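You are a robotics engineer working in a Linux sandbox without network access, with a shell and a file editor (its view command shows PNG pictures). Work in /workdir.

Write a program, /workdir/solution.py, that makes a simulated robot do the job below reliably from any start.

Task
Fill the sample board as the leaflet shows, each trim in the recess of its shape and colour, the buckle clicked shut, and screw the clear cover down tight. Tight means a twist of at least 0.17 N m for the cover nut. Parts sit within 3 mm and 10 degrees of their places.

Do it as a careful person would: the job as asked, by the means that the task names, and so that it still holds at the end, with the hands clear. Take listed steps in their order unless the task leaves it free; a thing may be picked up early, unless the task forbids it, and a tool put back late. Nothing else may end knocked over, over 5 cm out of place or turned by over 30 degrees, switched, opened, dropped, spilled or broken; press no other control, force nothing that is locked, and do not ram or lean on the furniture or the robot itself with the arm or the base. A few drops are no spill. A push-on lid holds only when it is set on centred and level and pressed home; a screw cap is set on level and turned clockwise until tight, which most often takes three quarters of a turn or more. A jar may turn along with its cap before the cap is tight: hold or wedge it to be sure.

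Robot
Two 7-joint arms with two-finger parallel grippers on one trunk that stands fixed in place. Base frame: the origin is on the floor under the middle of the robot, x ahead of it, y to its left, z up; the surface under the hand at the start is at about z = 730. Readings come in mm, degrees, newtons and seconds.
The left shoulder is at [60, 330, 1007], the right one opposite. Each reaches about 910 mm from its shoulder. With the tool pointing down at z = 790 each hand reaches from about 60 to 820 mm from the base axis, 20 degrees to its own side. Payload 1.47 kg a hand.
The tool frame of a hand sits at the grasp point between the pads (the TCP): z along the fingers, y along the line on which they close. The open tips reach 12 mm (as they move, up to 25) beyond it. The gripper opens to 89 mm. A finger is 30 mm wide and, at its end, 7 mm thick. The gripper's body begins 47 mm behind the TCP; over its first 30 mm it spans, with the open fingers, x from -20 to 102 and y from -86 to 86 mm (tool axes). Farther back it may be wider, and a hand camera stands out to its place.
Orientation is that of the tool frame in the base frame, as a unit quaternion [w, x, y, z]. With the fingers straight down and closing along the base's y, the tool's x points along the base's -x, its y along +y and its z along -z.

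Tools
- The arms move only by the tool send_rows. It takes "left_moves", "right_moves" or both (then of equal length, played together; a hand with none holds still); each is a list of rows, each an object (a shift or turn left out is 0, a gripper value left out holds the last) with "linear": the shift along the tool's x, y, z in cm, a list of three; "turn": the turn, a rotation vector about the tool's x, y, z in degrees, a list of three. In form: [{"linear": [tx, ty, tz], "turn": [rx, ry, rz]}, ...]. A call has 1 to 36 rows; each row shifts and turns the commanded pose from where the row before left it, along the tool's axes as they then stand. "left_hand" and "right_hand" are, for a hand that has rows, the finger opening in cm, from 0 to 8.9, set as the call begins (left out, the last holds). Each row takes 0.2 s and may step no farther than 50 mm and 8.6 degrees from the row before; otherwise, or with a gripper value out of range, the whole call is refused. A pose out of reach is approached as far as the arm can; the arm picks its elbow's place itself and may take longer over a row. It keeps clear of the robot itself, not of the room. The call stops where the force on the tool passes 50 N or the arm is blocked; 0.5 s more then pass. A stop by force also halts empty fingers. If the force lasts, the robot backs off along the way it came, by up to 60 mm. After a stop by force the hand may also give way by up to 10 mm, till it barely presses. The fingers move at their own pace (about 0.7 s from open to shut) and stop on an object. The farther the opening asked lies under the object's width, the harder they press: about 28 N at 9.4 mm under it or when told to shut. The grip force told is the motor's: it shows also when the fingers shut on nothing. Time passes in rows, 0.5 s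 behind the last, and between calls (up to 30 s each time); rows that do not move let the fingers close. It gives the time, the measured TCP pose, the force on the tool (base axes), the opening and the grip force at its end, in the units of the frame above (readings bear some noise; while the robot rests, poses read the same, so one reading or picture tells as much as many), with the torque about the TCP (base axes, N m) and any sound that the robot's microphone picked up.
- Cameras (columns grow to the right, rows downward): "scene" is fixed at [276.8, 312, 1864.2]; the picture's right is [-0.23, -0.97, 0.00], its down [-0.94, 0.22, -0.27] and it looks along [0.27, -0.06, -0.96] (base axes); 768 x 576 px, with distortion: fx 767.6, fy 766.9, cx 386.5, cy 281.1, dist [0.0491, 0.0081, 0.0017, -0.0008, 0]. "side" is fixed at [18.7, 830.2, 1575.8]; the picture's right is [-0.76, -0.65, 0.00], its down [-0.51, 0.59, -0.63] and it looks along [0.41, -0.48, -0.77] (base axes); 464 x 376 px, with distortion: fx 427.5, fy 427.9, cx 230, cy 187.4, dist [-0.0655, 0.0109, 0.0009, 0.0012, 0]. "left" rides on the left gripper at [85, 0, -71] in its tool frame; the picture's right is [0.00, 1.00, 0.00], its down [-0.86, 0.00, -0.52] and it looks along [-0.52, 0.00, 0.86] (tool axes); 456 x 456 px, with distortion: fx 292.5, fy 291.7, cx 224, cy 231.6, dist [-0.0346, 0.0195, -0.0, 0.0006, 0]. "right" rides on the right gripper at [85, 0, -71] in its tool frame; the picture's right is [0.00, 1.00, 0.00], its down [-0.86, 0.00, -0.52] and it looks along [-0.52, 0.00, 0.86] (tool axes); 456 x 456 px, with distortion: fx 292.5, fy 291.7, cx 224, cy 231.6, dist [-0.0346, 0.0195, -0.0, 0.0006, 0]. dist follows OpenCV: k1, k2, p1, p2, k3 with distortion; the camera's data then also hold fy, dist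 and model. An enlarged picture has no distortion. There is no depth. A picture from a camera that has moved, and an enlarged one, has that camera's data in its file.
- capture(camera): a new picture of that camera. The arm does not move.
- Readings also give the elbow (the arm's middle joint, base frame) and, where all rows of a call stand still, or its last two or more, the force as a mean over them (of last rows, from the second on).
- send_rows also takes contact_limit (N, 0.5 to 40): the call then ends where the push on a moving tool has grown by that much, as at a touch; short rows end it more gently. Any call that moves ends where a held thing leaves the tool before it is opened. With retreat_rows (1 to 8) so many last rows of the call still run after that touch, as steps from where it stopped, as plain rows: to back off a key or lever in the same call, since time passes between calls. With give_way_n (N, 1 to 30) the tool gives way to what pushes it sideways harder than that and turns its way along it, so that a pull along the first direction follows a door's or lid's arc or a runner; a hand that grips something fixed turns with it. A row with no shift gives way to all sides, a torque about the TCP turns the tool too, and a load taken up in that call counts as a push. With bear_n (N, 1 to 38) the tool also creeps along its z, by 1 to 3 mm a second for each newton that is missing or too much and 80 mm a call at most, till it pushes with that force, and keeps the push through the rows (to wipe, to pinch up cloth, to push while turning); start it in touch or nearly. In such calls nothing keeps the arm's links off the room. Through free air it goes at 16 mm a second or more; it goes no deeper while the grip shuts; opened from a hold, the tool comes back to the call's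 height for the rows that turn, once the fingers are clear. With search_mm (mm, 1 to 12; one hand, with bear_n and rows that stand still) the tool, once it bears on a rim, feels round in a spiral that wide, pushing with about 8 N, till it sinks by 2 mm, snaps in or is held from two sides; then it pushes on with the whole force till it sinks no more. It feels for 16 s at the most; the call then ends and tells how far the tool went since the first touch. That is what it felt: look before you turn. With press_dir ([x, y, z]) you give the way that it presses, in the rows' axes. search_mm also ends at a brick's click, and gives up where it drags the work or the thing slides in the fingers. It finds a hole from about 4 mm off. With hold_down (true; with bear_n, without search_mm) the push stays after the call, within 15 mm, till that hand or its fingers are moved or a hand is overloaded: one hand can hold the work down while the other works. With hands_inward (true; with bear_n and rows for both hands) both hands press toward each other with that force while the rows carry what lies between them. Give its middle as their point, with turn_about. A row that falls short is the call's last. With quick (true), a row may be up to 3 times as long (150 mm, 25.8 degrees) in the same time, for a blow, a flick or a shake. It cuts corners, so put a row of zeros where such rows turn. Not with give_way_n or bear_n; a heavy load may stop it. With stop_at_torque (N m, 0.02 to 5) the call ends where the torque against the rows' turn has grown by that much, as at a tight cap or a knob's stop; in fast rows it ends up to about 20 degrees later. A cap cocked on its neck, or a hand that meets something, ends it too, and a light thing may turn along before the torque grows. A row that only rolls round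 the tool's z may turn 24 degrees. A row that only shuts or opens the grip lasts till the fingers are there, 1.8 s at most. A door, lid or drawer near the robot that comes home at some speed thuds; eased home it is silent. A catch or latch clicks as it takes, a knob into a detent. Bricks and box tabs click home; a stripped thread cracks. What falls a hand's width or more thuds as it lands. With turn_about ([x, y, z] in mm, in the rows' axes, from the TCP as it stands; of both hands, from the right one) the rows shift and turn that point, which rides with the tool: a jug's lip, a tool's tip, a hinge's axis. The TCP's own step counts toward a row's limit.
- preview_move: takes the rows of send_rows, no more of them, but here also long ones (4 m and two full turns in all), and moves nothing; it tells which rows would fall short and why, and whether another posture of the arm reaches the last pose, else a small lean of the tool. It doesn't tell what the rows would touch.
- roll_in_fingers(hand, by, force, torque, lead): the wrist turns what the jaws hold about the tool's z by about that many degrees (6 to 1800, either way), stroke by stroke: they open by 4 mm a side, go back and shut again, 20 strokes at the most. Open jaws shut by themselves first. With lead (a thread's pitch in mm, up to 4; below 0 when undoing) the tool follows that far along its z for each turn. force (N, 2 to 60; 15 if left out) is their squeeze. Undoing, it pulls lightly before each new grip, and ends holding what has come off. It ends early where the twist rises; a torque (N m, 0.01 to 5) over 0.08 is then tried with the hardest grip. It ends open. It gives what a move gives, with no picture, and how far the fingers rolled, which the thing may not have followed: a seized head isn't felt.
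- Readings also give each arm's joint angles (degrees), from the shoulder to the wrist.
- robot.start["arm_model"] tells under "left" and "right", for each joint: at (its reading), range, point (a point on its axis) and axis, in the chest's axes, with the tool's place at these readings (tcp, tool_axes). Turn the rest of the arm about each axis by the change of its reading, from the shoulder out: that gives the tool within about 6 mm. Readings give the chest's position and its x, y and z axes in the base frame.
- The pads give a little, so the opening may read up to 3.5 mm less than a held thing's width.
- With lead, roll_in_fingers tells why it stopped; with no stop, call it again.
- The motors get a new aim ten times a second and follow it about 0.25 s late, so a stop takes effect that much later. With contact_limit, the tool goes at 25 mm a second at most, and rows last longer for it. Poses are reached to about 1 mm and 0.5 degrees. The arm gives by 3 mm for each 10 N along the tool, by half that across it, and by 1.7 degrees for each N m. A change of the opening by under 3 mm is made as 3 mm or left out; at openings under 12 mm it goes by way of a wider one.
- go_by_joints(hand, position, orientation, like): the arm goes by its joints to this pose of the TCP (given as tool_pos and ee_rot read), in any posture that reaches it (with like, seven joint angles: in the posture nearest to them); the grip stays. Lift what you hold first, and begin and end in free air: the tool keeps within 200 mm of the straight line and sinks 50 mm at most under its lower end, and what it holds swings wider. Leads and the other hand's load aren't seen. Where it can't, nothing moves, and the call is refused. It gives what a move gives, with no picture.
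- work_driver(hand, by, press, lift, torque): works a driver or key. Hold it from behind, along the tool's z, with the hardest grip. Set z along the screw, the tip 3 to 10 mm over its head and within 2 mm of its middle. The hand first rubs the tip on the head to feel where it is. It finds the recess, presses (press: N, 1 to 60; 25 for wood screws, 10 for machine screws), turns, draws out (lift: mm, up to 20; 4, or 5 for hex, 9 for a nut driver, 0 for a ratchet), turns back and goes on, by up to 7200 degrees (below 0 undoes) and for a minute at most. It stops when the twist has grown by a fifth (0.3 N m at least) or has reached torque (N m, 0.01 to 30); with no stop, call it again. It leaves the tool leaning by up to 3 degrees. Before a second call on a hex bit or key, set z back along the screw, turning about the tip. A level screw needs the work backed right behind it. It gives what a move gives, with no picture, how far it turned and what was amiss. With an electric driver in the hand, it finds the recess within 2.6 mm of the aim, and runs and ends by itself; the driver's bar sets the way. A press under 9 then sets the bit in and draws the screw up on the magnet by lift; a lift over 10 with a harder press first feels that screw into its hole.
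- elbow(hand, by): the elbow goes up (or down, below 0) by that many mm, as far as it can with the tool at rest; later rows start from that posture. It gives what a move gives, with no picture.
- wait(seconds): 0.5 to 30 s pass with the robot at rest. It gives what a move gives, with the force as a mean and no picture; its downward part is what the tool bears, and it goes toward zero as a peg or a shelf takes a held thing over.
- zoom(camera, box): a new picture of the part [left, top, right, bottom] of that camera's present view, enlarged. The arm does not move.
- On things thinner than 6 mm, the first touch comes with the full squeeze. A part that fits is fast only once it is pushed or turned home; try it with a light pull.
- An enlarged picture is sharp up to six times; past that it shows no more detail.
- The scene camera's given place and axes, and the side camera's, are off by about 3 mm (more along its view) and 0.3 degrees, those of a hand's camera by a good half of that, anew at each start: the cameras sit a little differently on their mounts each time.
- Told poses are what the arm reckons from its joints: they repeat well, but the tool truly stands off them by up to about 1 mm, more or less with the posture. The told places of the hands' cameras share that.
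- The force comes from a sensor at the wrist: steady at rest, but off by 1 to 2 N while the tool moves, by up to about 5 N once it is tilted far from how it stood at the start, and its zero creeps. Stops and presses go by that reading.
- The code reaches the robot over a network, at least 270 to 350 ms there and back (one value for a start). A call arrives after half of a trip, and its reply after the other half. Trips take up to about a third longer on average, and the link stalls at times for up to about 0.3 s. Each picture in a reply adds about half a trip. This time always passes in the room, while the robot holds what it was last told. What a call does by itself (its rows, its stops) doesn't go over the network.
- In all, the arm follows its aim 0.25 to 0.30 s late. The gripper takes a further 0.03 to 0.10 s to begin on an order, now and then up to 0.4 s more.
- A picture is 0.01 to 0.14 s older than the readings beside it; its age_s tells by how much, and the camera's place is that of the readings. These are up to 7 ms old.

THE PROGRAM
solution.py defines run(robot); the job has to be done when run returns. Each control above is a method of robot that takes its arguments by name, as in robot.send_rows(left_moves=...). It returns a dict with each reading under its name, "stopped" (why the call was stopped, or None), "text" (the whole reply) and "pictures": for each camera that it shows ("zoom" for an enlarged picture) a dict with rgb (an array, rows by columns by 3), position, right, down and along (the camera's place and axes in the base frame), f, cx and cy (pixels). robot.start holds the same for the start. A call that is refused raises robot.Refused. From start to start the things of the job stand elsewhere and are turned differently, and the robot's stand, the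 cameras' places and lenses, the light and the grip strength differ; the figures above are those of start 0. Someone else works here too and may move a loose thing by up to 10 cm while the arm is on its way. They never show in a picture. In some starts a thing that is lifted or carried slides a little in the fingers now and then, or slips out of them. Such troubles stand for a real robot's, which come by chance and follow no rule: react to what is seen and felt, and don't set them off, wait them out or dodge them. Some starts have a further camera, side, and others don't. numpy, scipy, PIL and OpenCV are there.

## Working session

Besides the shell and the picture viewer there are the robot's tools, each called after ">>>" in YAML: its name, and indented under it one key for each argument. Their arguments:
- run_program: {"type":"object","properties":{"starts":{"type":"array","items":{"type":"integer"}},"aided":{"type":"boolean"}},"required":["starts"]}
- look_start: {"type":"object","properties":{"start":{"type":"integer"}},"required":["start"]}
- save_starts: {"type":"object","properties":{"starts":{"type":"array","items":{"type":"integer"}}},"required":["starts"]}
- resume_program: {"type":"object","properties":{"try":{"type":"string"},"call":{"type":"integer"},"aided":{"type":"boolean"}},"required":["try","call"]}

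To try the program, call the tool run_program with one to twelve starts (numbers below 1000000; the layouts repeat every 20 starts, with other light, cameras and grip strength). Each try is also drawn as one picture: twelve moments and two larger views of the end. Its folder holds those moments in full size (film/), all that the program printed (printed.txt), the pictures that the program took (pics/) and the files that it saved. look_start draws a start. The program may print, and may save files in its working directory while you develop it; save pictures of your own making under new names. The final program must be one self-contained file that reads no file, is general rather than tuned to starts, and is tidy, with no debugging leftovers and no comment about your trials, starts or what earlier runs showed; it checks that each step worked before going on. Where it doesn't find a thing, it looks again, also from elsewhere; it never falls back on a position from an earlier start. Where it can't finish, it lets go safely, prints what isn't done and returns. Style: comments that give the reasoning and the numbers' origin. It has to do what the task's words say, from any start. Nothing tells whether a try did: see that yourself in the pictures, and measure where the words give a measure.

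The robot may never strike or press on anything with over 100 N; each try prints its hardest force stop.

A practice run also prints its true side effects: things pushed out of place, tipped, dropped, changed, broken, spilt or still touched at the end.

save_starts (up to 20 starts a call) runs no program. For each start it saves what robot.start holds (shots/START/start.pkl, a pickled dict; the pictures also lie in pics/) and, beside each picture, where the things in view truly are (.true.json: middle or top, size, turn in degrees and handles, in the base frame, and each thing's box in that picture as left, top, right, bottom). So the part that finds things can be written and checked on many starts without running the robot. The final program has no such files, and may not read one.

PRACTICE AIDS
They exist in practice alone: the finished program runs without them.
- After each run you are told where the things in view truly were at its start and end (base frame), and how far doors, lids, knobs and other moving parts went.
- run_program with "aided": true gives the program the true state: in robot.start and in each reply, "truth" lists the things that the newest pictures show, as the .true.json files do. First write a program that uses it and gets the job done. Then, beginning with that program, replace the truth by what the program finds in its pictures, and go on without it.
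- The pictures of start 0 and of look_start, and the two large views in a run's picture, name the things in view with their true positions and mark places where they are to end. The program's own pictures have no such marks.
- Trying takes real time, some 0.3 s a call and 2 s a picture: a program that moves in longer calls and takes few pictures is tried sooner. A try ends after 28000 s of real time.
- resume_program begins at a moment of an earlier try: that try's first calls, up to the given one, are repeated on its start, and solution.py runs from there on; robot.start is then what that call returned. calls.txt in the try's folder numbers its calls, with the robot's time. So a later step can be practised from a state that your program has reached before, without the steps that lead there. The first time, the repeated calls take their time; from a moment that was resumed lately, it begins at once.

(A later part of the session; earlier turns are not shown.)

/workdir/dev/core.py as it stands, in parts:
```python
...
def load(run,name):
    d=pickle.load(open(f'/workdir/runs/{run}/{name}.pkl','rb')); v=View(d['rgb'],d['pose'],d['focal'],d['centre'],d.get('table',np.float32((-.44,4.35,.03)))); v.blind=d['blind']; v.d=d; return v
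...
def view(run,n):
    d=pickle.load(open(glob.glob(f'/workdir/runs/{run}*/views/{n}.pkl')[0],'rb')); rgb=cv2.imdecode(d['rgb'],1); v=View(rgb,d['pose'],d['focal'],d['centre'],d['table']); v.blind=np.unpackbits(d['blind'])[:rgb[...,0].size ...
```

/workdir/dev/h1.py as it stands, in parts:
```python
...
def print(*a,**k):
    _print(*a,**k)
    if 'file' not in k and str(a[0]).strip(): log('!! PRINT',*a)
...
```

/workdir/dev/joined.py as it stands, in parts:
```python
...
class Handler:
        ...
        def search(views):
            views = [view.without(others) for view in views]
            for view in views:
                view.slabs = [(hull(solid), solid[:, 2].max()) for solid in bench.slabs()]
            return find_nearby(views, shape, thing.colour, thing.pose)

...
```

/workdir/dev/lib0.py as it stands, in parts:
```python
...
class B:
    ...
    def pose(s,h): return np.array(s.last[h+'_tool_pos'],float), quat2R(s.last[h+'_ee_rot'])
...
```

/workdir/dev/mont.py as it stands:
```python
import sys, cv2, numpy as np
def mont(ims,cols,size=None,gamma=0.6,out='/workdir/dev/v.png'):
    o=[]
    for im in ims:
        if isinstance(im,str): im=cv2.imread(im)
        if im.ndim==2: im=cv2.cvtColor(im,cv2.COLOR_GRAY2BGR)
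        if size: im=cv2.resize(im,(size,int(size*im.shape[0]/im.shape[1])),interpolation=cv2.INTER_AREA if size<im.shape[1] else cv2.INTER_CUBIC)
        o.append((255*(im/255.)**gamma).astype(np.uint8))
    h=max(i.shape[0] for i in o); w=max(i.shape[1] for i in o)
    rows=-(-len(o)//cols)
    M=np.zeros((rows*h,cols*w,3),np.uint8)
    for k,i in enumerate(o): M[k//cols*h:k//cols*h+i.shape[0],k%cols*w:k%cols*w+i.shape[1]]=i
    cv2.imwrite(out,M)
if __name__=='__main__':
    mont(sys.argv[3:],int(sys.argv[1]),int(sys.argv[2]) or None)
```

```bash
cd /workdir && cat src/d_arm.py
```

```text
# ---------------------------------------------------------------- the arms

TABLE_Z = 730.0         # from the task's text
DOWN = turn(y=180)      # the tool with its fingers straight down
FINGER_HALF = 15.5      # half a finger's width
WIDE_OPEN = 88.7        # what the open jaws read
SQUEEZE = 12.0          # the full grip comes at 9.4 mm under a thing's width, or when told to shut
RELEASE = 7.0           # the jaws let go by opening twice as much as their pads give


def tip_reach(gap):
    """How far the finger tips stand beyond the TCP; they swing on an arc."""
    return np.interp(gap, (0, 15, 25, 35, 45, 55, 70, WIDE_OPEN),
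                     (23.9, 25.0, 24.8, 24.3, 23.1, 21.6, 18.4, 12.2))


def finger_solids(gap, margin=0.0):
    """Plate, rib and links of both fingers in the tool's frame."""
    tip, inner, outer = tip_reach(gap) + margin, gap / 2 - margin, gap / 2 + margin
    half = FINGER_HALF + margin
    plate = box((-half, half), (inner, outer + 7.6), (tip - 42, tip))
    rib = box((-8 - margin, 8 + margin), (inner, outer + 13), (tip - 42, tip - 8))
    links = np.vstack([box((-15, 15), (inner - 2, outer + 22), (tip - 40,)),
                       box((-15, 15), (max(inner - 25, 0), max(outer + 25, 62)), (-47,))])
    return [solid * (1, side, 1) for solid in (plate, rib, links) for side in (1, -1)]


@cache
def hand_points(gap):
    """Points spread through the hand and wrist, in the tool's frame."""
    tip, pad, half = tip_reach(gap), gap / 2, FINGER_HALF
    # For each block, the points' spacing and its spans in x, y and z.
    blocks = [(3, (-half, half), (pad, pad + 7.6), (tip - 9, tip)),             # finger tip
              (6, (-half, half), (pad, pad + 13), (tip - 40, tip - 9)),         # finger
              (10, (-15, 15), (pad, max(pad + 25, 62)), (-47, tip - 40)),       # links
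              (15, (-28, 28), (0, 55), (-82, -47)),                             # body
              (15, (70, 112), (0, 17), (-105, -62)),                            # camera
              (30, (-56, 70), (0, 55), (-330, -82))]                            # wrist
    points = np.vstack([box(*(np.linspace(*span, int(np.ptp(span) / step) + 2) for span in spans))
                        for step, *spans in blocks])
    return np.vstack([points, points * (1, -1, 1)])


def open_finger_tips():
    """The rubber pads and the plates behind them when the hand is wide open."""
    solids = []
    for half, end, faces in ((15.0, 10.8, (44.8, 47.3)), (15.55, 12.2, (47.0, 52.2))):
        solid = prism(rounded(-half, half, -25, end, 3.6), *faces)[:, [0, 2, 1]]
        solids += [solid, solid * (1, -1, 1)]
    return Shape(solids)


def tip_edges(view, shape, pose):
    points, normals = visible_edges(view, shape, pose, spacing=0.7)
    near_the_end = points[:, 2] > -3    # farther up, the rib and the links break the outline
    return points[near_the_end], normals[near_the_end]


def told_pose(picture):
    pose = shift(*(picture["position"] - np.array([0, 0, TABLE_Z])))
    axes = np.column_stack([picture["right"], picture["down"], picture["along"]])
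    pose[:3, :3] = Rotation.from_matrix(axes).as_matrix()
    return pose


class Camera:
    """Takes enlarged pictures only, since they come without distortion."""

    def __init__(self, robot, name):
        picture = robot.start["pictures"][name]
        self.robot, self.name = robot, name
        self.whole = View(picture["rgb"], told_pose(picture), picture["f"],
                          (picture["cx"], picture["cy"]))
        self.error = np.eye(4)      # its true pose in the frame of the told one

    def window(self, left, top, right, bottom):
        bounds = [int(left), int(top), int(right), int(bottom)]
        picture = self.robot.zoom(camera=self.name, box=bounds)["pictures"]["zoom"]
        self.whole.pose = told_pose(picture)
        return View(picture["rgb"], self.whole.pose @ self.error, picture["f"],
                    (picture["cx"], picture["cy"]), self.whole.table)

    def look(self, point, radius):
        """A picture of the ball round a point; past six times, enlarging shows no more."""
        size = self.whole.size
        share = np.clip(2 * radius / max(self.whole.pixel_size(point), 0.1) / size.min(), 1 / 6, 1)
        half = np.floor(size * share / 2)
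        middle = np.clip(np.rint(self.whole.project(point)), half, size - half)
        return self.window(*(middle - half), *(middle + half))

    def overview(self, times):
        """Everything in view, pieced together from times x times overlapping pictures."""
        size, focal, centre = self.whole.size, self.whole.focal * times, self.whole.centre * times
        rgb = np.zeros((*size[::-1] * times, 3), np.uint8)
        for place in np.array(list(np.ndindex(times, times))):
            tile = self.window(*np.maximum(place * size / times - 2, 0),
                               *np.minimum((place + 1) * size / times + 2, size))
            scale = focal / tile.focal
            cv2.warpAffine(tile.rgb, np.c_[scale * np.eye(2), centre - scale * tile.centre],
                           rgb.shape[1::-1], rgb, borderMode=cv2.BORDER_TRANSPARENT)
        view = View(rgb, tile.pose, focal, centre, self.whole.table)
        view.blind = ~rgb.any(2)
        return view


class Linkage:
    """An arm's joints, from the model that the robot gives."""

    def __init__(self, start, side):
        model = start["arm_model"][side]
        chest = np.subtract(start["chest position"], (0, 0, TABLE_Z))
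        self.readings, self.range = np.array(model["at"]), np.array(model["range"])
        self.points = model["point"] + chest
        self.axes = model["axis"] / norm(model["axis"], axis=1, keepdims=True)
        self.tool = shift(*(model["tcp"] + chest))
        self.tool[:3, :3] = np.transpose(model["tool_axes"])
        self.shoulder = self.points[0, :2]

    def forward(self, joints):
        """The tool's pose, and a point on each joint's axis with that axis."""
        moved, points, axes = np.eye(4), [], []
        for point, axis, angle in zip(self.points, self.axes, joints - self.readings):
            points.append(apply(moved, point))
            axes.append(moved[:3, :3] @ axis)
            moved = moved @ shift(*point) @ turn(*axis * angle) @ shift(*-point)
        return moved @ self.tool, np.array(points), np.array(axes)

    def polar(self, tool):
        """Bearing and distance from the shoulder, height, the wrist's roll and two leans."""
        away = tool[:2, 3] - self.shoulder
        local = turn(z=-bearing(away)) @ tool @ DOWN
        axis = np.cross((0, 0, 1), local[:3, 2])
        lean = axis / (norm(axis) + 1e-9) * tilt_of(local)
        roll = yaw_of(turn(*-lean) @ local) % 360
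        return np.array([bearing(away), norm(away), tool[2, 3], roll, *lean[:2]])

    def from_polar(self, heading, distance, z, roll, lean_x=0.0, lean_y=0.0):
        return (level(*self.shoulder, z, heading) @ shift(distance) @ turn(lean_x, lean_y)
                @ turn(z=roll) @ DOWN)

    def posture(self, tool, spare=6.0):
        """Joint angles for a pose with the elbow up and no joint at its stop, or None."""
        heading, _, _, roll = self.polar(tool)[:4]
        sign = np.sign(self.axes[0, 2])
        low, high = self.range[:, 0] + spare, self.range[:, 1] - spare
        low[3], low[5] = 24, 8      # keep off the stretched elbow and the straight wrist
        joints = np.clip([sign * heading, 30, 0, 100, 0, 70, sign * (180 - roll)], low, high)
        for _ in range(15):
            reached, points, axes = self.forward(joints)
            # A radian of error weighs as much as 300 mm.
            swing = np.radians(rotation_of(tool @ inv(reached)))
            miss = np.r_[tool[:3, 3] - reached[:3, 3], 300 * swing]
            if norm(miss) < 0.5:
                return joints
            rates = np.c_[np.cross(axes, reached[:3, 3] - points), 300 * axes].T
            rates[:, 2] = 0         # the upper arm does not roll, which keeps the elbow up
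            step = np.degrees(rates.T @ np.linalg.solve(rates @ rates.T + 100 * np.eye(6), miss))
            joints = np.clip(joints + step * min(1, 30 / abs(step).max()), low, high)
        return None


# What a hand holds, its pose in the tool's frame, and its width between the jaws.
Hold = namedtuple("Hold", "thing pose width")


class Arm:
    """One arm with its hand and camera."""

    def __init__(self, robot, side):
        self.robot, self.side = robot, side
        self.linkage, self.camera = Linkage(robot.start, side), Camera(robot, side)
        self.sounds = ""
        self.read(robot.start)
        self.aim = self.pose        # the commanded pose, on which rows build
        self.mount = inv(self.pose) @ self.camera.whole.pose
        # At rest the hand hangs beside the trunk, out of the other's way and the cameras' view.
        self.rest = self.linkage.from_polar(70 if side == "left" else -70, 330, 320, 180)
        self.hold = None

    def read(self, reply):
        w, x, y, z = reply[self.side + "_ee_rot"]
        self.pose = shift(*np.subtract(reply[self.side + "_tool_pos"], (0, 0, TABLE_Z)))
        self.pose[:3, :3] = Rotation.from_quat([x, y, z, w]).as_matrix()
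        self.gap = reply[self.side + "_finger_gap"]
        self.moment = np.array(reply[self.side + "_moment"])
        self.joints = np.array(reply[self.side + "_joint angles"])
        self.stopped = reply.get("stopped")
        lines = reply["text"].splitlines()
        self.sounds += "".join(line for line in lines if line.startswith("heard"))
        return reply

    @property
    def wrist(self):
        """The wrist's roll as commanded; 180 is the middle of its range."""
        return self.linkage.polar(self.aim)[3]

    # ---- its camera

    def look(self, point=None, radius=None):
        """A picture of a place, or of all in view, blind to the hand itself."""
        self.camera.whole.pose = self.pose @ self.mount @ self.camera.error
        view = self.camera.overview(2) if point is None else self.camera.look(point, radius)
        self.pose = self.camera.whole.pose @ inv(self.mount)
        hand = finger_solids(self.gap, 0.8) + [box((-38, 38), (-55, 55), (-60, -45))]
        return view.without([apply(self.pose, solid) for solid in hand], 0)

    def calibrate(self):
        """Find how the camera sits on its mount from how it sees the open fingers."""
        self.camera.error = np.eye(4)
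        views = [self.look(apply(self.pose, (0, y, 3)), 27) for y in (45, -45)]
        for view in views:
            view.pose, view.blind = self.mount, np.zeros_like(view.blind)
        tips, axes = open_finger_tips(), self.mount[:3, :3]
        # The told place is off by up to 4 mm across the view and twice that along it.
        guesses = box((-2.5, 0, 2.5), (-2.5, 0, 2.5), (-4, 0, 4)) @ axes.T
        fit = best_of(refine(views, tips, shift(*guess), (5, 5, 5, 0, 0, 0), 1.5, axes, tip_edges)
                      for guess in guesses)
        fit = refine(views, tips, fit.pose, (5, 5, 5, 0, 0, 0.3), 0.5, axes, tip_edges)
        self.camera.error = inv(fit.pose @ self.mount) @ self.mount
        return fit.support

    def true_up(self, views, board):
        """Find the camera's tilt, since the fingers fix its lines of sight only at their tips.

        Two opposite views, the second from where the hand stands, have to agree on the board.
        """
        for _ in range(3):
            first, second = (refine([view], BOARD, board, (9, 9, 1, 0, 0, 3)) for view in views)
            off = (first.pose - second.pose)[:3, 3] @ self.pose[:3, :3] / 2
            x, y, _ = np.degrees(off / views[1].pose[2, 3])
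            from_tips = shift(z=-8) @ self.mount @ self.camera.error
            change = inv(from_tips) @ turn(-y, x) @ from_tips
            self.camera.error = self.camera.error @ change
            for view in views:
                view.pose = view.pose @ change

    # ---- moves

    def reaches(self, tool):
        """Whether the hand gets to a pose and 50 mm over it, off its stop and both shoulders."""
        x, y, _ = apply(tool, hand_points(50)).T
        return (15 < self.linkage.polar(tool)[3] < 345
                and norm(np.c_[x, abs(y)] - abs(self.linkage.shoulder), axis=1).min() > 135
                and all(self.linkage.posture(shift(z=z) @ tool) is not None for z in (50, 0)))

    def over(self, pose, height, roll=180):
        """The tool straight down, so high over a pose."""
        heading, distance, z = self.linkage.polar(shift(*pose[:3, 3]) @ DOWN)[:3]
        return self.linkage.from_polar(heading, distance, z + height, roll)

    def has_handy(self, spot):
        """Whether a spot is in easy reach, with room between the shoulders to turn the hand."""
        own, other = norm(spot - self.linkage.shoulder * [(1, 1), (1, -1)], axis=1)
        return 280 < own < 660 and other > 280

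    def send(self, poses, gap=None, **options):
        """One call of rows through these poses.  True unless it was stopped."""
        steps = [inv(last) @ pose for last, pose in zip([self.aim] + poses, poses)]
        options[self.side + "_moves"] = [{"linear": (step[:3, 3] / 10).tolist(),
                                          "turn": rotation_of(step).tolist()} for step in steps]
        if gap is not None:
            options[self.side + "_hand"] = float(np.clip(gap / 10, 0, 8.9))
        stopped = self.read(self.robot.send_rows(**options))["stopped"]
        if stopped or norm((self.pose - poses[-1])[:3, 3]) > 5:
            self.aim = self.pose
        else:
            # Reckoning drifts over long ways while the arm dithers by 0.3 mm round its
            # aim, so the reading is trusted the more, the farther the hand has gone.
            trust = min(0.2 + norm(poses[-1][:3, 3] - self.aim[:3, 3]) / 300, 0.7)
            self.aim = between(poses[-1], self.pose, trust)
        return not stopped

    def move(self, *goals, pace=40.0, **options):
        """Straight through some poses, by pace mm and 8 degrees a row (50 and 8.6 are allowed)."""
        poses, last = [], self.aim
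        for goal in goals:
            change = inv(last) @ goal
            count = int(max(norm(change[:3, 3]) / pace, norm(rotation_of(change)) / 8)) + 1
            poses += [between(last, goal, k / count) for k in range(1, count + 1)]
            last = goal
        return all(self.send(poses[k:k + 36], **options) for k in range(0, len(poses), 36))

    def rise(self, height, **options):
        return self.move(shift(z=height) @ self.aim, **options)

    def roll(self, angle, pace=20.0, **options):
        """Turn about the fingers' axis, clockwise as seen from above."""
        count = int(abs(angle) / pace - 0.01) + 1
        poses = [self.aim @ turn(z=angle * k / count) for k in range(1, count + 1)]
        return self.send(poses, **options)

    def grip(self, gap):
        self.send([self.aim], gap)

    def raise_elbow(self):
        """Left to itself the elbow sags sideways over many moves."""
        if abs(np.prod(np.sin(np.radians(self.joints[1:3])))) > 0.4:
            self.read(self.robot.elbow(hand=self.side, by=300))

    def wound_up(self):
        """Whether the elbow has gone the wrong way round the shoulder's upright axis."""
        return abs(self.joints[0]) > 150

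    def unfold(self, goal):
        """Go by joints, into the posture that all plans reckon with."""
        x, y, z, w = Rotation.from_matrix(goal[:3, :3]).as_quat().tolist()
        self.read(self.robot.go_by_joints(
            hand=self.side, position=(goal[:3, 3] + (0, 0, TABLE_Z)).tolist(),
            orientation=[w, x, y, z], like=self.linkage.posture(goal).tolist()))
        self.aim = goal

    def set_out(self, goal):
        """Swing from the rest toward a goal by joints: rows would wind the shoulder to its stop.

        At this height the hand would meet the other arm after more than 125 degrees.
        """
        first, last = self.linkage.polar(self.rest), self.linkage.polar(goal)
        last = np.r_[np.clip(last[:2], (first[0] - 125, 380), (first[0] + 125, 540)), first[2:]]
        for place in np.linspace(first, last, int(abs(last[0] - first[0]) / 70) + 2)[1:]:
            self.unfold(self.linkage.from_polar(*place))

    def route(self, goal, step, aside=0.0):
        """Poses on or beside an arc round the shoulder, on which the wrist keeps off its stop."""
        first, last = self.linkage.polar(self.aim), self.linkage.polar(goal)
        in_mm = np.array([np.radians(first[1] + last[1]) / 2, 1])   # for bearing and distance
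        way = (last - first)[:2] * in_mm
        count = int(max(norm(way) / step, *abs(last - first) / (6, 70, 70, 14, 14, 14))) + 2
        places = np.linspace(first, last, count)
        places[:, :2] += aside * turn(z=bearing(way))[:2, 1] / in_mm
        return [self.linkage.from_polar(*place) for place in places]

    # ---- with a thing in the hand

    def bringing(self, pose):
        """The tool's pose that brings the held thing to a pose."""
        return pose @ inv(self.hold.pose)

    def carried(self):
        """The held thing's pose."""
        return self.pose @ self.hold.pose

    def feel_hold(self):
        """Check that the jaws span what they should; pads that give read up to 3.5 mm short."""
        if self.hold and abs(self.gap - self.hold.width) >= 4:
            raise Setback(f"the {self.hold.thing.name} has slipped")

    def see_hold(self):
        """Measure how the held thing sits; gives the picture."""
        shape = self.hold.thing.shape
        if shape is COVER:
            view = self.look()
            fit = fit_held_cover(view, self.pose, self.carried())
        else:
            view = self.look(apply(self.carried(), shape.middle), shape.radius + 8)
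            view.blind[:] = False
            fit = fit_held_part(view, self.pose, self.carried(), shape, self.gap)
        self.feel_hold()
        if fit.support < 0.4:
            raise Setback(f"the {self.hold.thing.name} has slid in the fingers")
        self.hold = self.hold._replace(pose=inv(self.pose) @ fit.pose)
        return view

    def lower(self, pose, above=6.0, push=3.0):
        """Bring the held thing down to a pose, the last few mm slowly; tell how high it stops."""
        if self.aim[2, 3] < self.bringing(pose)[2, 3] + above - 1:
            self.rise(2.5)      # it may be bearing on something, and must not be dragged over it
        self.move(shift(z=above) @ self.bringing(pose), pace=5, contact_limit=6)
        self.feel_hold()
        self.move(shift(z=-2.5) @ self.bringing(pose), pace=1, contact_limit=push)
        self.feel_hold()
        return self.carried()[2, 3] - pose[2, 3]

    def ease_in(self, pose, step, slack, **how):
        """Lower the held thing into its place, and a step aside if it lands on the rim.

        The jaws centre it, so it is likeliest off along the pads.
        """
        nudges = ((0, 0), (-1, 0), (1, 0), (0, 1), (0, -1), (-2, 0), (2, 0), (0, 0))
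        return any(self.lower(shift(*self.aim[:2, :2] @ nudge * step) @ pose, **how) < slack
                   for nudge in nudges)

    def release(self):
        self.hold.thing.pose, width, self.hold = self.carried(), self.hold.width, None
        self.grip(width + RELEASE)
```

```bash
cd /workdir && cat dev/core.py; python3 - <<'E'
import sys; sys.path.insert(0,'dev')
from core import *
ims=[]
for n in (5,6,9,10):
    v=view('038_start115',n); print(n,v.rgb.shape,v.pose[:3,3],v.pose[:3,2])
    ims.append(cv2.resize(v.rgb,(800,600)))
cv2.imwrite('dev/v.png',np.vstack([np.hstack(ims[:2]),np.hstack(ims[2:])])[:,:,::-1])
E
```

```text
import glob,sys,pickle,json,time
sys.path.insert(0,'/workdir/dev')
exec(compile(''.join(open(f).read() for f in sorted(glob.glob('/workdir/src/*.py'))),'/workdir/dev/joined.py','exec'))
open('/workdir/dev/joined.py','w').write(''.join(open(f).read() for f in sorted(glob.glob('/workdir/src/*.py'))))
from mont import mont
np.set_printoptions(precision=2,suppress=True,linewidth=200)
def draw(view,items,scale=1,crop=None,edges=None):
    im=(255*(view.rgb/255.)**.6).astype(np.uint8)[:,:,::-1]; o=np.zeros(2)
    if crop is not None:
        c=view.project(crop[0]); r=int(crop[1]/view.pixel_size(crop[0])); o=np.rint(c)-r
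        im=cv2.getRectSubPix(np.ascontiguousarray(im),(2*r+1,2*r+1),tuple(np.rint(c))); scale=crop[2]/(2*r+1)
    im=cv2.resize(im,None,fx=scale,fy=scale,interpolation=cv2.INTER_CUBIC if scale>1 else cv2.INTER_AREA)
    for shape,pose in items:
        p,n=(edges or visible_edges)(view,shape,pose)
        for u in (view.project(apply(pose,p))-o+.5)*scale-.5:
            if abs(u).max()<1e4: cv2.circle(im,tuple(np.rint(u*16).astype(int)),14,(0,0,255),-1,cv2.LINE_AA,4)
    return im
def show(pose): return f'{pose[:3,3]} yaw {wrap(yaw_of(pose)):.1f} tilt {tilt_of(pose):.1f}'
def oldview(run,name):
    pic=list(pickle.load(open(f'/workdir/runs/{run}/{name}.pkl','rb'))['pictures'].values())[0]
    D0=np.load('/workdir/dev/ba.npy')[:6]+np.array([0,.517,-.856,0,0,0])*5.8
    T=shift(*(pic['position']-[0,0,730])); T[:3,:3]=Rotation.from_matrix(np.array([pic['right'],pic['down'],pic['along']]).T).as_matrix()
    return View(pic['rgb'],T@shift(*D0[:3])@turn(*D0[3:]),pic['f'],(pic['cx'],pic['cy']))
def load(run,name):
    d=pickle.load(open(f'/workdir/runs/{run}/{name}.pkl','rb')); v=View(d['rgb'],d['pose'],d['focal'],d['centre'],d.get('table',np.float32((-.44,4.35,.03)))); v.blind=d['blind']; v.d=d; return v
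def blinded(view,im):
    c,_=cv2.findContours(cv2.resize(view.blind.astype(np.uint8),im.shape[1::-1],interpolation=cv2.INTER_NEAREST),cv2.RETR_LIST,cv2.CHAIN_APPROX_SIMPLE)
    return cv2.drawContours(np.ascontiguousarray(im),c,-1,(0,255,255),1)

def view(run,n):
    d=pickle.load(open(glob.glob(f'/workdir/runs/{run}*/views/{n}.pkl')[0],'rb')); rgb=cv2.imdecode(d['rgb'],1); v=View(rgb,d['pose'],d['focal'],d['centre'],d['table']); v.blind=np.unpackbits(d['blind'])[:rgb[...,0].size].reshape(rgb.shape[:2])>0; v.d=d; return v
5 (1728, 2304, 3) [-107.1 -387.2  779. ] [ 0.58  0.46 -0.67]
6 (1128, 1392, 3) [ -10.7 1212.6  985.5] [ 0.35 -0.64 -0.68]
9 (1728, 2304, 3) [-107.1 -387.2  779. ] [ 0.58  0.46 -0.67]
10 (1128, 1392, 3) [ -10.7 1212.6  985.5] [ 0.35 -0.64 -0.68]
```

View /workdir/dev/v.png

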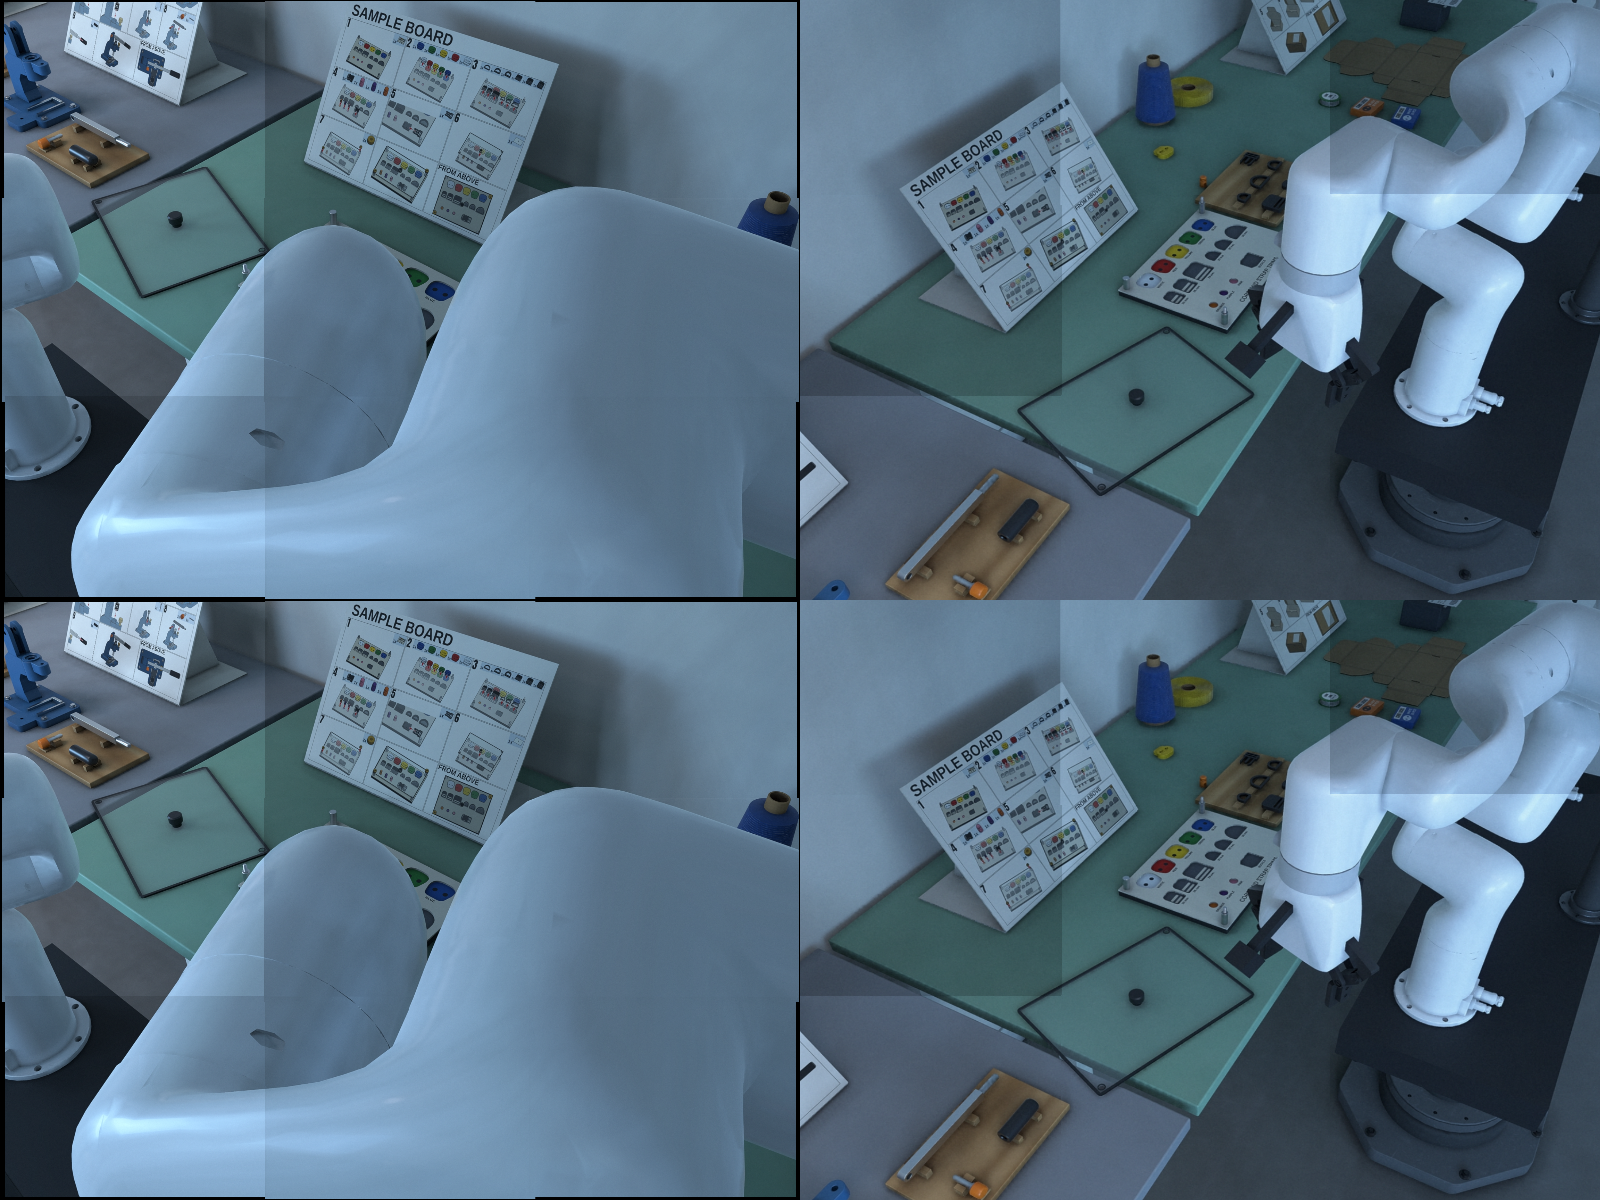

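```bash
cd /workdir && sed -n 1,440p src/e_bench.py
```

```text
# ---------------------------------------------------------------- the bench

class Thing:
    """A loose thing: what it looks like, where it lies and where on the board it belongs."""

    def __init__(self, name, shape, colour, seat):
        self.name, self.shape, self.colour, self.seat = name, shape, colour, seat
        self.pose = self.last_seen = None
        self.placed = False     # it is on its seat and goes along with the board
        self.done = False       # and is clicked shut or screwed tight, if it has to be
        self.not_at = []        # where a close look did not find it
        self.failed = []        # the tool's poses in grasps that came to nothing
        self.setbacks = 0

    def lose(self, why="is not where it was"):
        """Give up the place where it was thought to be."""
        self.not_at.append(self.middle)
        self.forget()
        raise Setback(f"the {self.name} {why}")

    def forget(self):
        self.last_seen, self.pose, self.placed, self.done = self.pose, None, False, False

    @property
    def middle(self):
        return apply(self.pose, self.shape.middle)

    @property
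    def solids(self):
        return self.shape.at(self.pose)

    @property
    def points(self):
        return apply(self.pose, self.shape.points)

    @property
    def floor(self):
        return self.points[:, 2].min()

    @property
    def top(self):
        return self.points[:, 2].max()

    def has_failed(self, tool):
        """Whether a grasp much like this one has come to nothing."""
        return any(apart(tool, other) < 15 and norm(rotation_of(inv(tool) @ other)) < 20
                   for other in self.failed)

    def overlaps(self, other):
        return depth_inside(hull(other.points), self.points).max() > 0


class Bench:
    """What lies where on the table."""

    def __init__(self):
        self.chart = Chart(np.array([550, 100]), (430, 830))    # all that the arms can reach
        self.trims = [Thing(*trim) for trim in trims()]
        self.socket = next(trim for trim in self.trims if trim.shape is SOCKET)
        self.plug = Thing("buckle plug", PLUG, "black", self.socket.seat @ PLUG_HOME)
        self.cover = Thing("cover", COVER, "black", shift(z=POST_TOP))
        self.nuts = [Thing(name, NUT, "yellow", shift(*stud, POST_TOP + COVER_THICK))
                     for name, stud in zip(("far cover nut", "near cover nut"), STUDS)]
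        self.parts = self.trims + [self.plug] + self.nuts
        self.board = self.rack = self.cover_came_from = None
        self.bare = self.chart.blank() > 0      # cells that show the table or a known thing
        self.floors = self.chart.blank()        # how high a part would rest on each cell
        self.clutter = self.chart.blank()       # how high unknown things may stand there

    def recheck(self, view):
        """Forget all that a picture does not show in its old place."""
        def stays(shape, pose):
            return refine([view], shape, pose, (0.3, 0.3, 0, 0, 0, 0.3), 1.0).support > 0.6

        self.bare[:] = False
        if self.board is not None and not stays(BOARD, self.board):
            self.board = None
        for thing in self.known():
            if not thing.placed and not stays(thing.shape, thing.pose):
                thing.forget()

    def is_laid_out(self):
        return self.board is not None and self.rack is not None

    def known(self, without=None):
        return [thing for thing in self.parts + [self.cover]
                if thing.pose is not None and thing is not without]

    def move_board(self, pose):
        self.board = pose
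        for thing in self.parts + [self.cover]:
            if thing.placed:
                thing.pose = pose @ thing.seat

    def board_edges(self, view, shape, pose):
        """The edges of the board and of the trims that it holds."""
        found = [visible_edges(view, shape, pose)]
        for trim, rim in zip(self.trims, RIMS):
            if trim.placed:
                points, normals = proud_edges(view, trim.shape, pose @ trim.seat)
                found.append((apply(trim.seat, points[::3]), normals[::3]))
            else:
                found.append(recess_edges(view, shape, pose, [rim]))
        return joined(found)

    def track_board(self, views, carried=()):
        """The board lies loose, so it is measured anew next to each piece of work.

        The trims in it have play, so its recesses have the last word.
        """
        views = [view.without(carried, 0.3) for view in views]
        freedom = (3, 3, 0.3, 0, 0, 1)
        fit = refine_around(views, BOARD, self.board, 6, freedom, 2.0, self.board_edges)
        if fit.support < 0.4:
            raise Setback("the board is not where it was")
        self.move_board(fit.pose)
        solids = [solid for part in self.known(self.cover) for solid in part.solids]
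        views = [view.without(solids, 0.3) for view in views]
        fit = refine(views, BOARD, fit.pose, (0.7, 0.7, 0.3, 0, 0, 0.3), 1.0, edges=recess_edges)
        self.move_board(fit.pose)

    def over_board(self, point, inset=0):
        return (abs(apply(inv(self.board), point)[:2]) < BOARD_HALF - inset).all()

    def slabs(self):
        """The board's and the rack's slab, and the rack's rails."""
        return BOARD.at(self.board)[:1] + RACK.at(self.rack)

    def in_gap(self, thing):
        """Whether a thing lies between the board and the rack, where the fingers have no room."""
        distances = [-depth_inside(hull(slab), thing.middle) for slab in self.slabs()[:2]]
        return min(distances) > -3 and sum(distances) < 40

    def covered(self):
        """Whether any of the cover lies over the board."""
        cover = self.cover.pose
        return cover is not None and any(map(self.over_board, apply(cover, PANE)))

    def floor_under(self, middle, radius):
        """The height on which a patch of that size would rest."""
        return np.percentile(self.chart.read(self.floors, arc(0.7 * radius, centre=middle)), 85)

    def survey(self, view):
        """Look in a picture for all that has no place yet."""
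        chart = self.chart
        paints, _ = chart.paints(view, CHART_HEIGHT)
        if not self.bare.any():
            if (board := find_board(view, chart, paints)) is not None:
                self.move_board(board)
            if (rack := find_rack(view, chart, paints)) is not None:
                self.rack = rack
        if not self.is_laid_out():
            return
        if self.cover.pose is None:
            self.cover.pose = find_cover(view, chart, paints, self.over_board)
        flats = self.slabs() + ([] if self.cover.pose is None else self.cover.solids)
        self.floors = chart.relief(flats)
        table = cv2.drawContours(chart.blank(), large_areas(paints["table"]), -1, 1, cv2.FILLED)
        self.bare |= table * paints["table"] + widen(chart.draw(flats), 12) > 0
        self.find_parts(view, paints)
        self.guess_clutter(view.on_plane(view.project(part.points), CHART_HEIGHT)
                           for part in self.known(self.cover))

    def on_table(self):
        """The bare table with its holes of up to 60 mm, which leaves out the leaflet's pictures."""
        return distance_to(distance_to(self.bare) > 30) > 30

    def explained(self, colours):
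        """All that is known to show some colours: the parts and the pictures in their recesses."""
        rims = [rim for rim, trim in zip(RIMS, self.trims) if trim.colour in colours]
        parts = [part for part in self.known(self.cover) if part.colour in colours]
        return [apply(self.board, rim) for rim in rims] + [part.points for part in parts]

    def recognise(self, view, part, mask):
        """A part's pose among the patches of its colour, or None.  A toggle may stand on it."""
        taken, likely, half_width = self.explained([part.colour]), [], part.shape.width / 2
        toggles = [other.points for other in self.known() if other.shape is TOGGLE]
        view = view.without(taken + toggles)
        taken += [arc(7, centre=place[:2]) for place in part.not_at]
        for middle, radius in patches(self.chart, mask):
            if radius > 0.6 * half_width:
                play, floor = abs(radius - half_width) + 6, self.floor_under(middle, radius)
                likely += match_outline(view, part.shape, part.colour, middle, play, floor, taken)
        fit = best_of(confirm([view], part.shape, rough, (5, 5, 0, 0, 0, 10))
                      for rough in likeliest(likely))
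        return fit.pose if fit.support > 0.45 else None

    def find_parts(self, view, paints):
        """Toggles first, which may stand on the others, then from large to small."""
        missing, on_table = [part for part in self.parts if part.pose is None], self.on_table()
        missing.sort(key=lambda part: (part.shape is not TOGGLE, -part.shape.radius))
        for part in missing:
            part.pose = self.recognise(view, part, paints[part.colour] & on_table)
        for part, under in itertools.product(missing, self.known(self.cover)):
            if (part.shape is TOGGLE and part.pose is not None and under.shape is not TOGGLE
                    and part.overlaps(under)):
                part.pose = along_sight(view, part.pose, part.middle, under.top - part.floor)

    def guess_place(self, view, part):
        """Where a part that was not recognised is worth a close look, or None.

        It may stand on edge; and in its own recess it looks much like the picture printed there.
        """
        knob = [] if self.cover.pose is None else KNOB.at(self.cover.pose)
        paints, _ = self.chart.paints(view.without(self.explained(PAINTS) + knob, 3), CHART_HEIGHT)
        poses = [part.shape.resting(*middle, self.floor_under(middle, radius), 0)
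                 for middle, radius in patches(self.chart, paints[part.colour] & self.on_table())
                 if radius > 0.4 * part.shape.radius]
        if part in self.trims:
            poses.append(self.board @ part.seat)
        poses = [pose for pose in poses
                 if all(apart(pose, shift(*place)) > 5 for place in part.not_at)]
        nearest_to = self.rack if part.last_seen is None else part.last_seen
        return min(poses, key=lambda pose: apart(pose, nearest_to), default=None)

    def guess_clutter(self, known_outlines):
        """Take whatever else hides the table for a thing that is the taller the wider it is.

        The leaflet rises by less than 2.5 mm for each mm behind its foot, to under 290 mm.
        """
        self.bare |= widen(self.chart.draw(known_outlines), 5) > 0
        behind_the_edge = np.cumsum(widen(self.bare, -10), axis=1) > 0
        other = widen(widen(~self.bare & behind_the_edge, -4), 4)
        self.clutter = other * np.minimum(30 + 2.5 * distance_to(other == 0), 290)

    def heights(self, without=None):
        """How high things stand over each cell of the chart."""
        solids = [solid for thing in self.known(without) for solid in thing.solids]
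        if self.cover in self.known(without):
            solids += KNOB.at(self.cover.pose)
        for shape, pose in ((BOARD, self.board), (RACK, self.rack)):
            solids += [] if pose is None else shape.at(pose)
        return np.maximum(self.chart.relief(solids), self.clutter)

    def headroom(self, heights, points):
        """How far some points stay above the heights; negative where they would touch."""
        return (points[:, 2] - self.chart.read(heights, points)).min()

    def free_spots(self, thing):
        """Other places on the bare table with room for the fingers, near and roomy ones first."""
        room = distance_to(~self.bare | (self.heights(thing) > 0))[::25, ::25].ravel()
        spots = self.chart.places[::25, ::25].reshape(-1, 2)
        ways = norm(spots - thing.middle[:2], axis=1)
        order = np.argsort(ways - 10 * np.minimum(room, 60))
        return [spots[k] for k in order if room[k] > 35 and ways[k] > 30]


# ---------------------------------------------------------------- planning

# The tool's pose, what the jaws span and how wide they open for it.  A "square" grasp is fit
# for seating a thing, a "swing" for standing it up, and a "rough" one only for moving it.
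Grasp = namedtuple("Grasp", "tool width gap kind")
Carry = namedtuple("Carry", "arm thing grasp goal")     # goal: the pose in which it is put down

SWING = 75      # near enough to a quarter turn for a toggle or nut to rock upright by itself
ROUGH_COST = 3  # the cheapest grasp is tried first; a plain square one costs 0


def overturned(thing):
    return thing.shape.round and tilt_of(thing.pose) > 45


def astride(thing, heading, free, lean=0.0, slide=0.0):
    """The tool astride a thing, leaving so much of its foot free, and what the jaws span."""
    tool = level(*apply(thing.pose, thing.shape.handle)[:2], 0, heading) @ DOWN
    sides = apply(inv(tool), thing.points)[:, 1]
    width = round(np.ptp(sides), 1)
    tips = tip_reach(width)
    # A leaning pad holds by its lower corner, whose middle moves out by 0.38 mm a degree.
    tool = tool @ turn(y=-lean) @ shift(-0.38 * lean - slide, sides.min() + width / 2, -tips)
    corners = apply(tool, box((-14, 14), (0,), (tips,)))
    return shift(z=thing.floor + free - corners[:, 2].min()) @ tool, width


def square_grasps(thing):
    """Upright and across an axis, as (cost, tool, width, kind)."""
    shape = thing.shape
    angles = range(0, 360, 15 if shape.round else 180 if shape is PLUG else 90)
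    for angle, slide in itertools.product(angles if tilt_of(thing.pose) < 8 else (), (0, 7, -7)):
        tool, width = astride(thing, yaw_of(thing.pose) + angle, shape.free, 0, slide)
        yield abs(slide) / 5 + (angle % 180 > 0 and not shape.round), tool, width, "square"


def swing_grasps(thing):
    """The foot must stand 7 mm out beside the fingers, to touch down first after the swing."""
    if overturned(thing):
        on_its_head = tilt_of(thing.pose) >= 135
        for heading in range(0, 360, 15) if on_its_head else [bearing(-thing.pose[:3, 2])]:
            foot = apply(inv(astride(thing, heading, 1.5, 5)[0]), thing.points)[:, 0].min()
            yield -10, *astride(thing, heading, 1.5, 5, -FINGER_HALF - 7 - foot), "swing"


def rough_grasps(thing, walls):
    """From any side, also along walls; the more askew the jaws close, the less they are liked."""
    wobbles = [(0, 0, 0), (4, 0, 0), (-4, 0, 0), (0, 0, 4), (0, 0, -4)]
    across = np.transpose([turn(*wobble)[1, :3] for wobble in wobbles])
    first = bearing(thing.pose[:3, 2]) if tilt_of(thing.pose) > 30 else yaw_of(thing.pose)
    along_walls = np.add.outer(walls, (0, 90, 180, 270)).ravel()
    free = max(thing.shape.free - 6, 1.5)
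    for heading in np.r_[first + np.arange(0, 360, 15), along_walls]:
        widths = np.ptp(apply(turn(z=-heading), thing.points) @ across, axis=0)
        askew = (1 - widths.min() / widths[0]) / np.radians(4)
        for lean, slide in itertools.product((0, 15, -15, 30, -30), (0, 6, -6, 11, -11)):
            cost = ROUGH_COST + 15 * askew + abs(lean) / 5 + abs(slide) / 4
            yield cost, *astride(thing, heading, free, lean, slide), "rough"


def width_lost(thing, tool, width):
    """How much less the jaws would span, were the fingers 2.3 mm and 3.8 mm shorter and narrower.

    Their pads end 1.4 mm before their tips, and the rest allows for errors.
    """
    x, y, z = apply(inv(tool) @ thing.pose, thing.shape.skin).T
    depth = np.minimum(tip_reach(width) - z, FINGER_HALF + 1 - abs(x))
    if depth.max() <= 2.3:
        return width, width
    spans = [np.ptp(y[depth > least]) if depth.max() > least else 0 for least in (-1, 2.3, 3.8)]
    return spans[0] - spans[1], spans[0] - spans[2]


def squared(shape, held):
    """A thing's pose in the tool's frame once the jaws have shut.

    They centre it, and align it if it is under 18 degrees askew.
    """
    axis = held[:3, 2 if shape.round else np.argmax(abs(held[1, :3]))]
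    wanted = axis * ((1, 0, 1) if shape.round else (0, 1, 0))
    if norm(wanted) > 0.95:
        middle, swing = apply(held, shape.handle), np.degrees(np.cross(axis, wanted))
        held = shift(*middle) @ turn(*swing) @ shift(*-middle) @ held
    sides = apply(held, shape.points)[:, 1]
    return shift(y=-(sides.min() + sides.max()) / 2) @ held


def stance_for(thing, grasp, held):
    """How a thing is set down at the origin: as nearly upright as the hand can bring it."""
    pose = turn(z=-yaw_of(grasp.tool)) @ grasp.tool @ turn(y=SWING * (grasp.kind == "swing")) @ held
    if not overturned(thing):
        # The last 15 degrees it settles by itself; the hand leans by 35 at most.
        axis = np.cross(pose[:3, 2], (0, 0, 1))
        pose = turn(*axis / (norm(axis) + 1e-9) * np.clip(tilt_of(pose) - 15, 0, 35)) @ pose
    x, y, _ = apply(pose, thing.shape.middle)
    return shift(-x, -y, -apply(pose, thing.shape.points)[:, 2].min()) @ pose


class Planner:
    """Chooses the next carry.  One arm, the fitter, works on the board; the other only fetches."""

    def __init__(self, bench, fitter, helper):
        self.bench, self.fitter, self.arms = bench, fitter, (fitter, helper)

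    def next_carry(self, thing, goal, seen_closely):
        """The carry that takes a thing to its goal, or else one that prepares for it.

        First what lies on it or astray on the board is moved; if it cannot go directly, it is
        put down where it can be taken better; and failing that, its neighbours make room.
        """
        def distance(other):
            return norm(other.middle - thing.middle)

        bench = self.bench
        loose = [other for other in bench.known(thing) if other in bench.parts and not other.placed]
        loose.sort(key=distance)
        in_the_way = [other for other in loose if bench.over_board(other.middle)
                      or (other.overlaps(thing) and other.top > thing.top)]
        # Seated trims come last, and only those within a finger's width; a shut buckle stays.
        seated = [trim for trim in bench.trims if trim.placed and trim is not bench.socket
                  and distance(trim) < trim.shape.width / 2 + thing.shape.radius + FINGER_HALF]
        neighbours = [other for other in loose if distance(other) < 80]
        neighbours += sorted(seated, key=lambda trim: distance(trim) - trim.top)
        direct = self.direct(thing, goal) if len(thing.failed) < 3 else ()
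        plans = itertools.chain(*map(self.aside, in_the_way), direct, self.aside(thing),
                                *map(self.aside, neighbours if seen_closely else ()))
        return next(plans, None) or self.mere_look(thing)

    def with_room(self, thing, ways):
        """The grasps that still hold once they are raised clear of all else, the plainest first."""
        heights, ways, found = self.bench.heights(thing), list(ways), []
        # In tighter places the jaws open less and keep a smaller margin, at a cost.
        for tightness, margin, play in ((0, 7, 12), (1, 4, 10), (3, 2, 6)):
            widened = widen(heights, margin)
            for cost, tool, width, kind in ways:
                gaps = width + play, width + (2 * margin - 4)
                hand = np.vstack([hand_points(round(gap)) for gap in gaps])
                rise = max(0.3 - self.bench.headroom(widened, apply(tool, hand)), 0)
                if rise > thing.top - thing.floor or thing.has_failed(tool):
                    continue
                tool = shift(z=rise) @ tool
                surely_lost, maybe_lost = width_lost(thing, tool, width)
                if maybe_lost >= 1.5:
                    cost, kind = max(cost, ROUGH_COST), "rough"
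                if surely_lost < 2.5:
                    found.append((cost + tightness + rise + min(maybe_lost, 8),
                                  Grasp(tool, width, width + play, kind)))
        return [grasp for _, grasp in sorted(found, key=lambda entry: entry[0])]

    def can_let_go(self, arm, tool, grasp, heights):
        """Finger tips may come down on the board; the trim then falls the last 3 mm."""
        hand = apply(tool, hand_points(grasp.width + RELEASE))
        return self.bench.headroom(heights, hand) > -3.5 and arm.reaches(tool)

    def direct(self, thing, goal):
        """Carries to the goal itself.  A round thing looks the same when turned half round."""
        heights = widen(self.bench.heights(thing), 2)
        for grasp in self.with_room(thing, square_grasps(thing)):
            if grasp.kind == "square" and self.fitter.reaches(grasp.tool):
                held = squared(thing.shape, inv(grasp.tool) @ thing.pose)
                for end in [goal, goal @ turn(z=180)] if thing.shape.round else [goal]:
                    if self.can_let_go(self.fitter, end @ inv(held), grasp, heights):
                        yield Carry(self.fitter, thing, grasp, end)

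    def aside(self, thing):
        """Carries to a free spot from which the fitter can take the thing as it likes."""
        bench = self.bench
        heights = widen(bench.heights(thing), 8)
        spots = list(filter(self.fitter.has_handy, bench.free_spots(thing)))
        ways = itertools.chain(swing_grasps(thing), square_grasps(thing),
                               rough_grasps(thing, [yaw_of(bench.board), yaw_of(bench.rack)]))
        # After a grasp that came to nothing, the other arm has the first turn.
        arms = self.arms[::-1] if len(thing.failed) % 2 else self.arms
        for grasp, arm in itertools.product(self.with_room(thing, ways), arms):
            if not arm.reaches(grasp.tool):
                continue
            held = squared(thing.shape, inv(grasp.tool) @ thing.pose)
            stance = stance_for(thing, grasp, held)
            for spot, roll in itertools.product(list(filter(arm.has_handy, spots))[:40],
                                                (135, 225, 90, 270, 180)):
                end = level(*spot, 0, bearing(spot - arm.linkage.shoulder) + roll) @ stance
                if self.can_let_go(arm, end @ inv(held), grasp, heights):
                    yield Carry(arm, thing, grasp, end)

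    def mere_look(self, thing):
        """A stand-in for a carry, without a goal: it only brings a hand's camera over the thing."""
        for lean, arm in itertools.product((0, 20, -20), self.arms):
            tool = arm.over(thing.pose, 30) @ turn(y=lean)
            if arm.reaches(tool):
                return Carry(arm, thing, Grasp(tool, 0, 60, None), None)
        return thing.lose("is out of reach")
```

```bash
cd /workdir && ls shots | wc -l; ls shots | tr '\n' ' '; ls runs/038_start115 runs/038_start115/pics | head -20; cat > dev/m1.py <<'E'
import sys; sys.path.insert(0,'dev')
from core import *
import re
cams={}
for d in glob.glob('runs/*_start*'):
    s=int(re.search(r'start(\d+)',d).group(1))
    if s in cams: continue
    f=sorted(glob.glob(d+'/pics/000_scene*.json'))
    if f: cams[s]=json.load(open([x for x in f if 'true' not in x][0]))
print(len(cams)); print(list(cams.values())[:1])
E
python3 dev/m1.py
```

```text
40
0 1 10 11 12 13 14 15 16 17 18 19 2 20 21 22 23 24 25 26 27 28 29 3 30 31 32 33 34 35 36 37 38 39 4 5 6 7 8 9 runs/038_start115:
calls.txt
film
film.png
log.txt
pics
printed.txt
solution.py
views

runs/038_start115/pics:
000_left.json
000_left.png
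000_right.json
000_right.png
000_scene.json
000_scene.png
000_side.json
000_side.png
001_zoom.json
12
[{'position': [255.8, 294.6, 1862.5], 'right': [-0.4211, -0.907, 0.0], 'down': [-0.8857, 0.4112, -0.2154], 'along': [0.1954, -0.0907, -0.9765], 'f': 679.1, 'cx': 386.5, 'cy': 281.1, 'fy': 678.6, 'dist': [0.0491, 0.0081, 0.0017, -0.0008, 0], 'model': 'radial', 'age_s': 0.127}]
```

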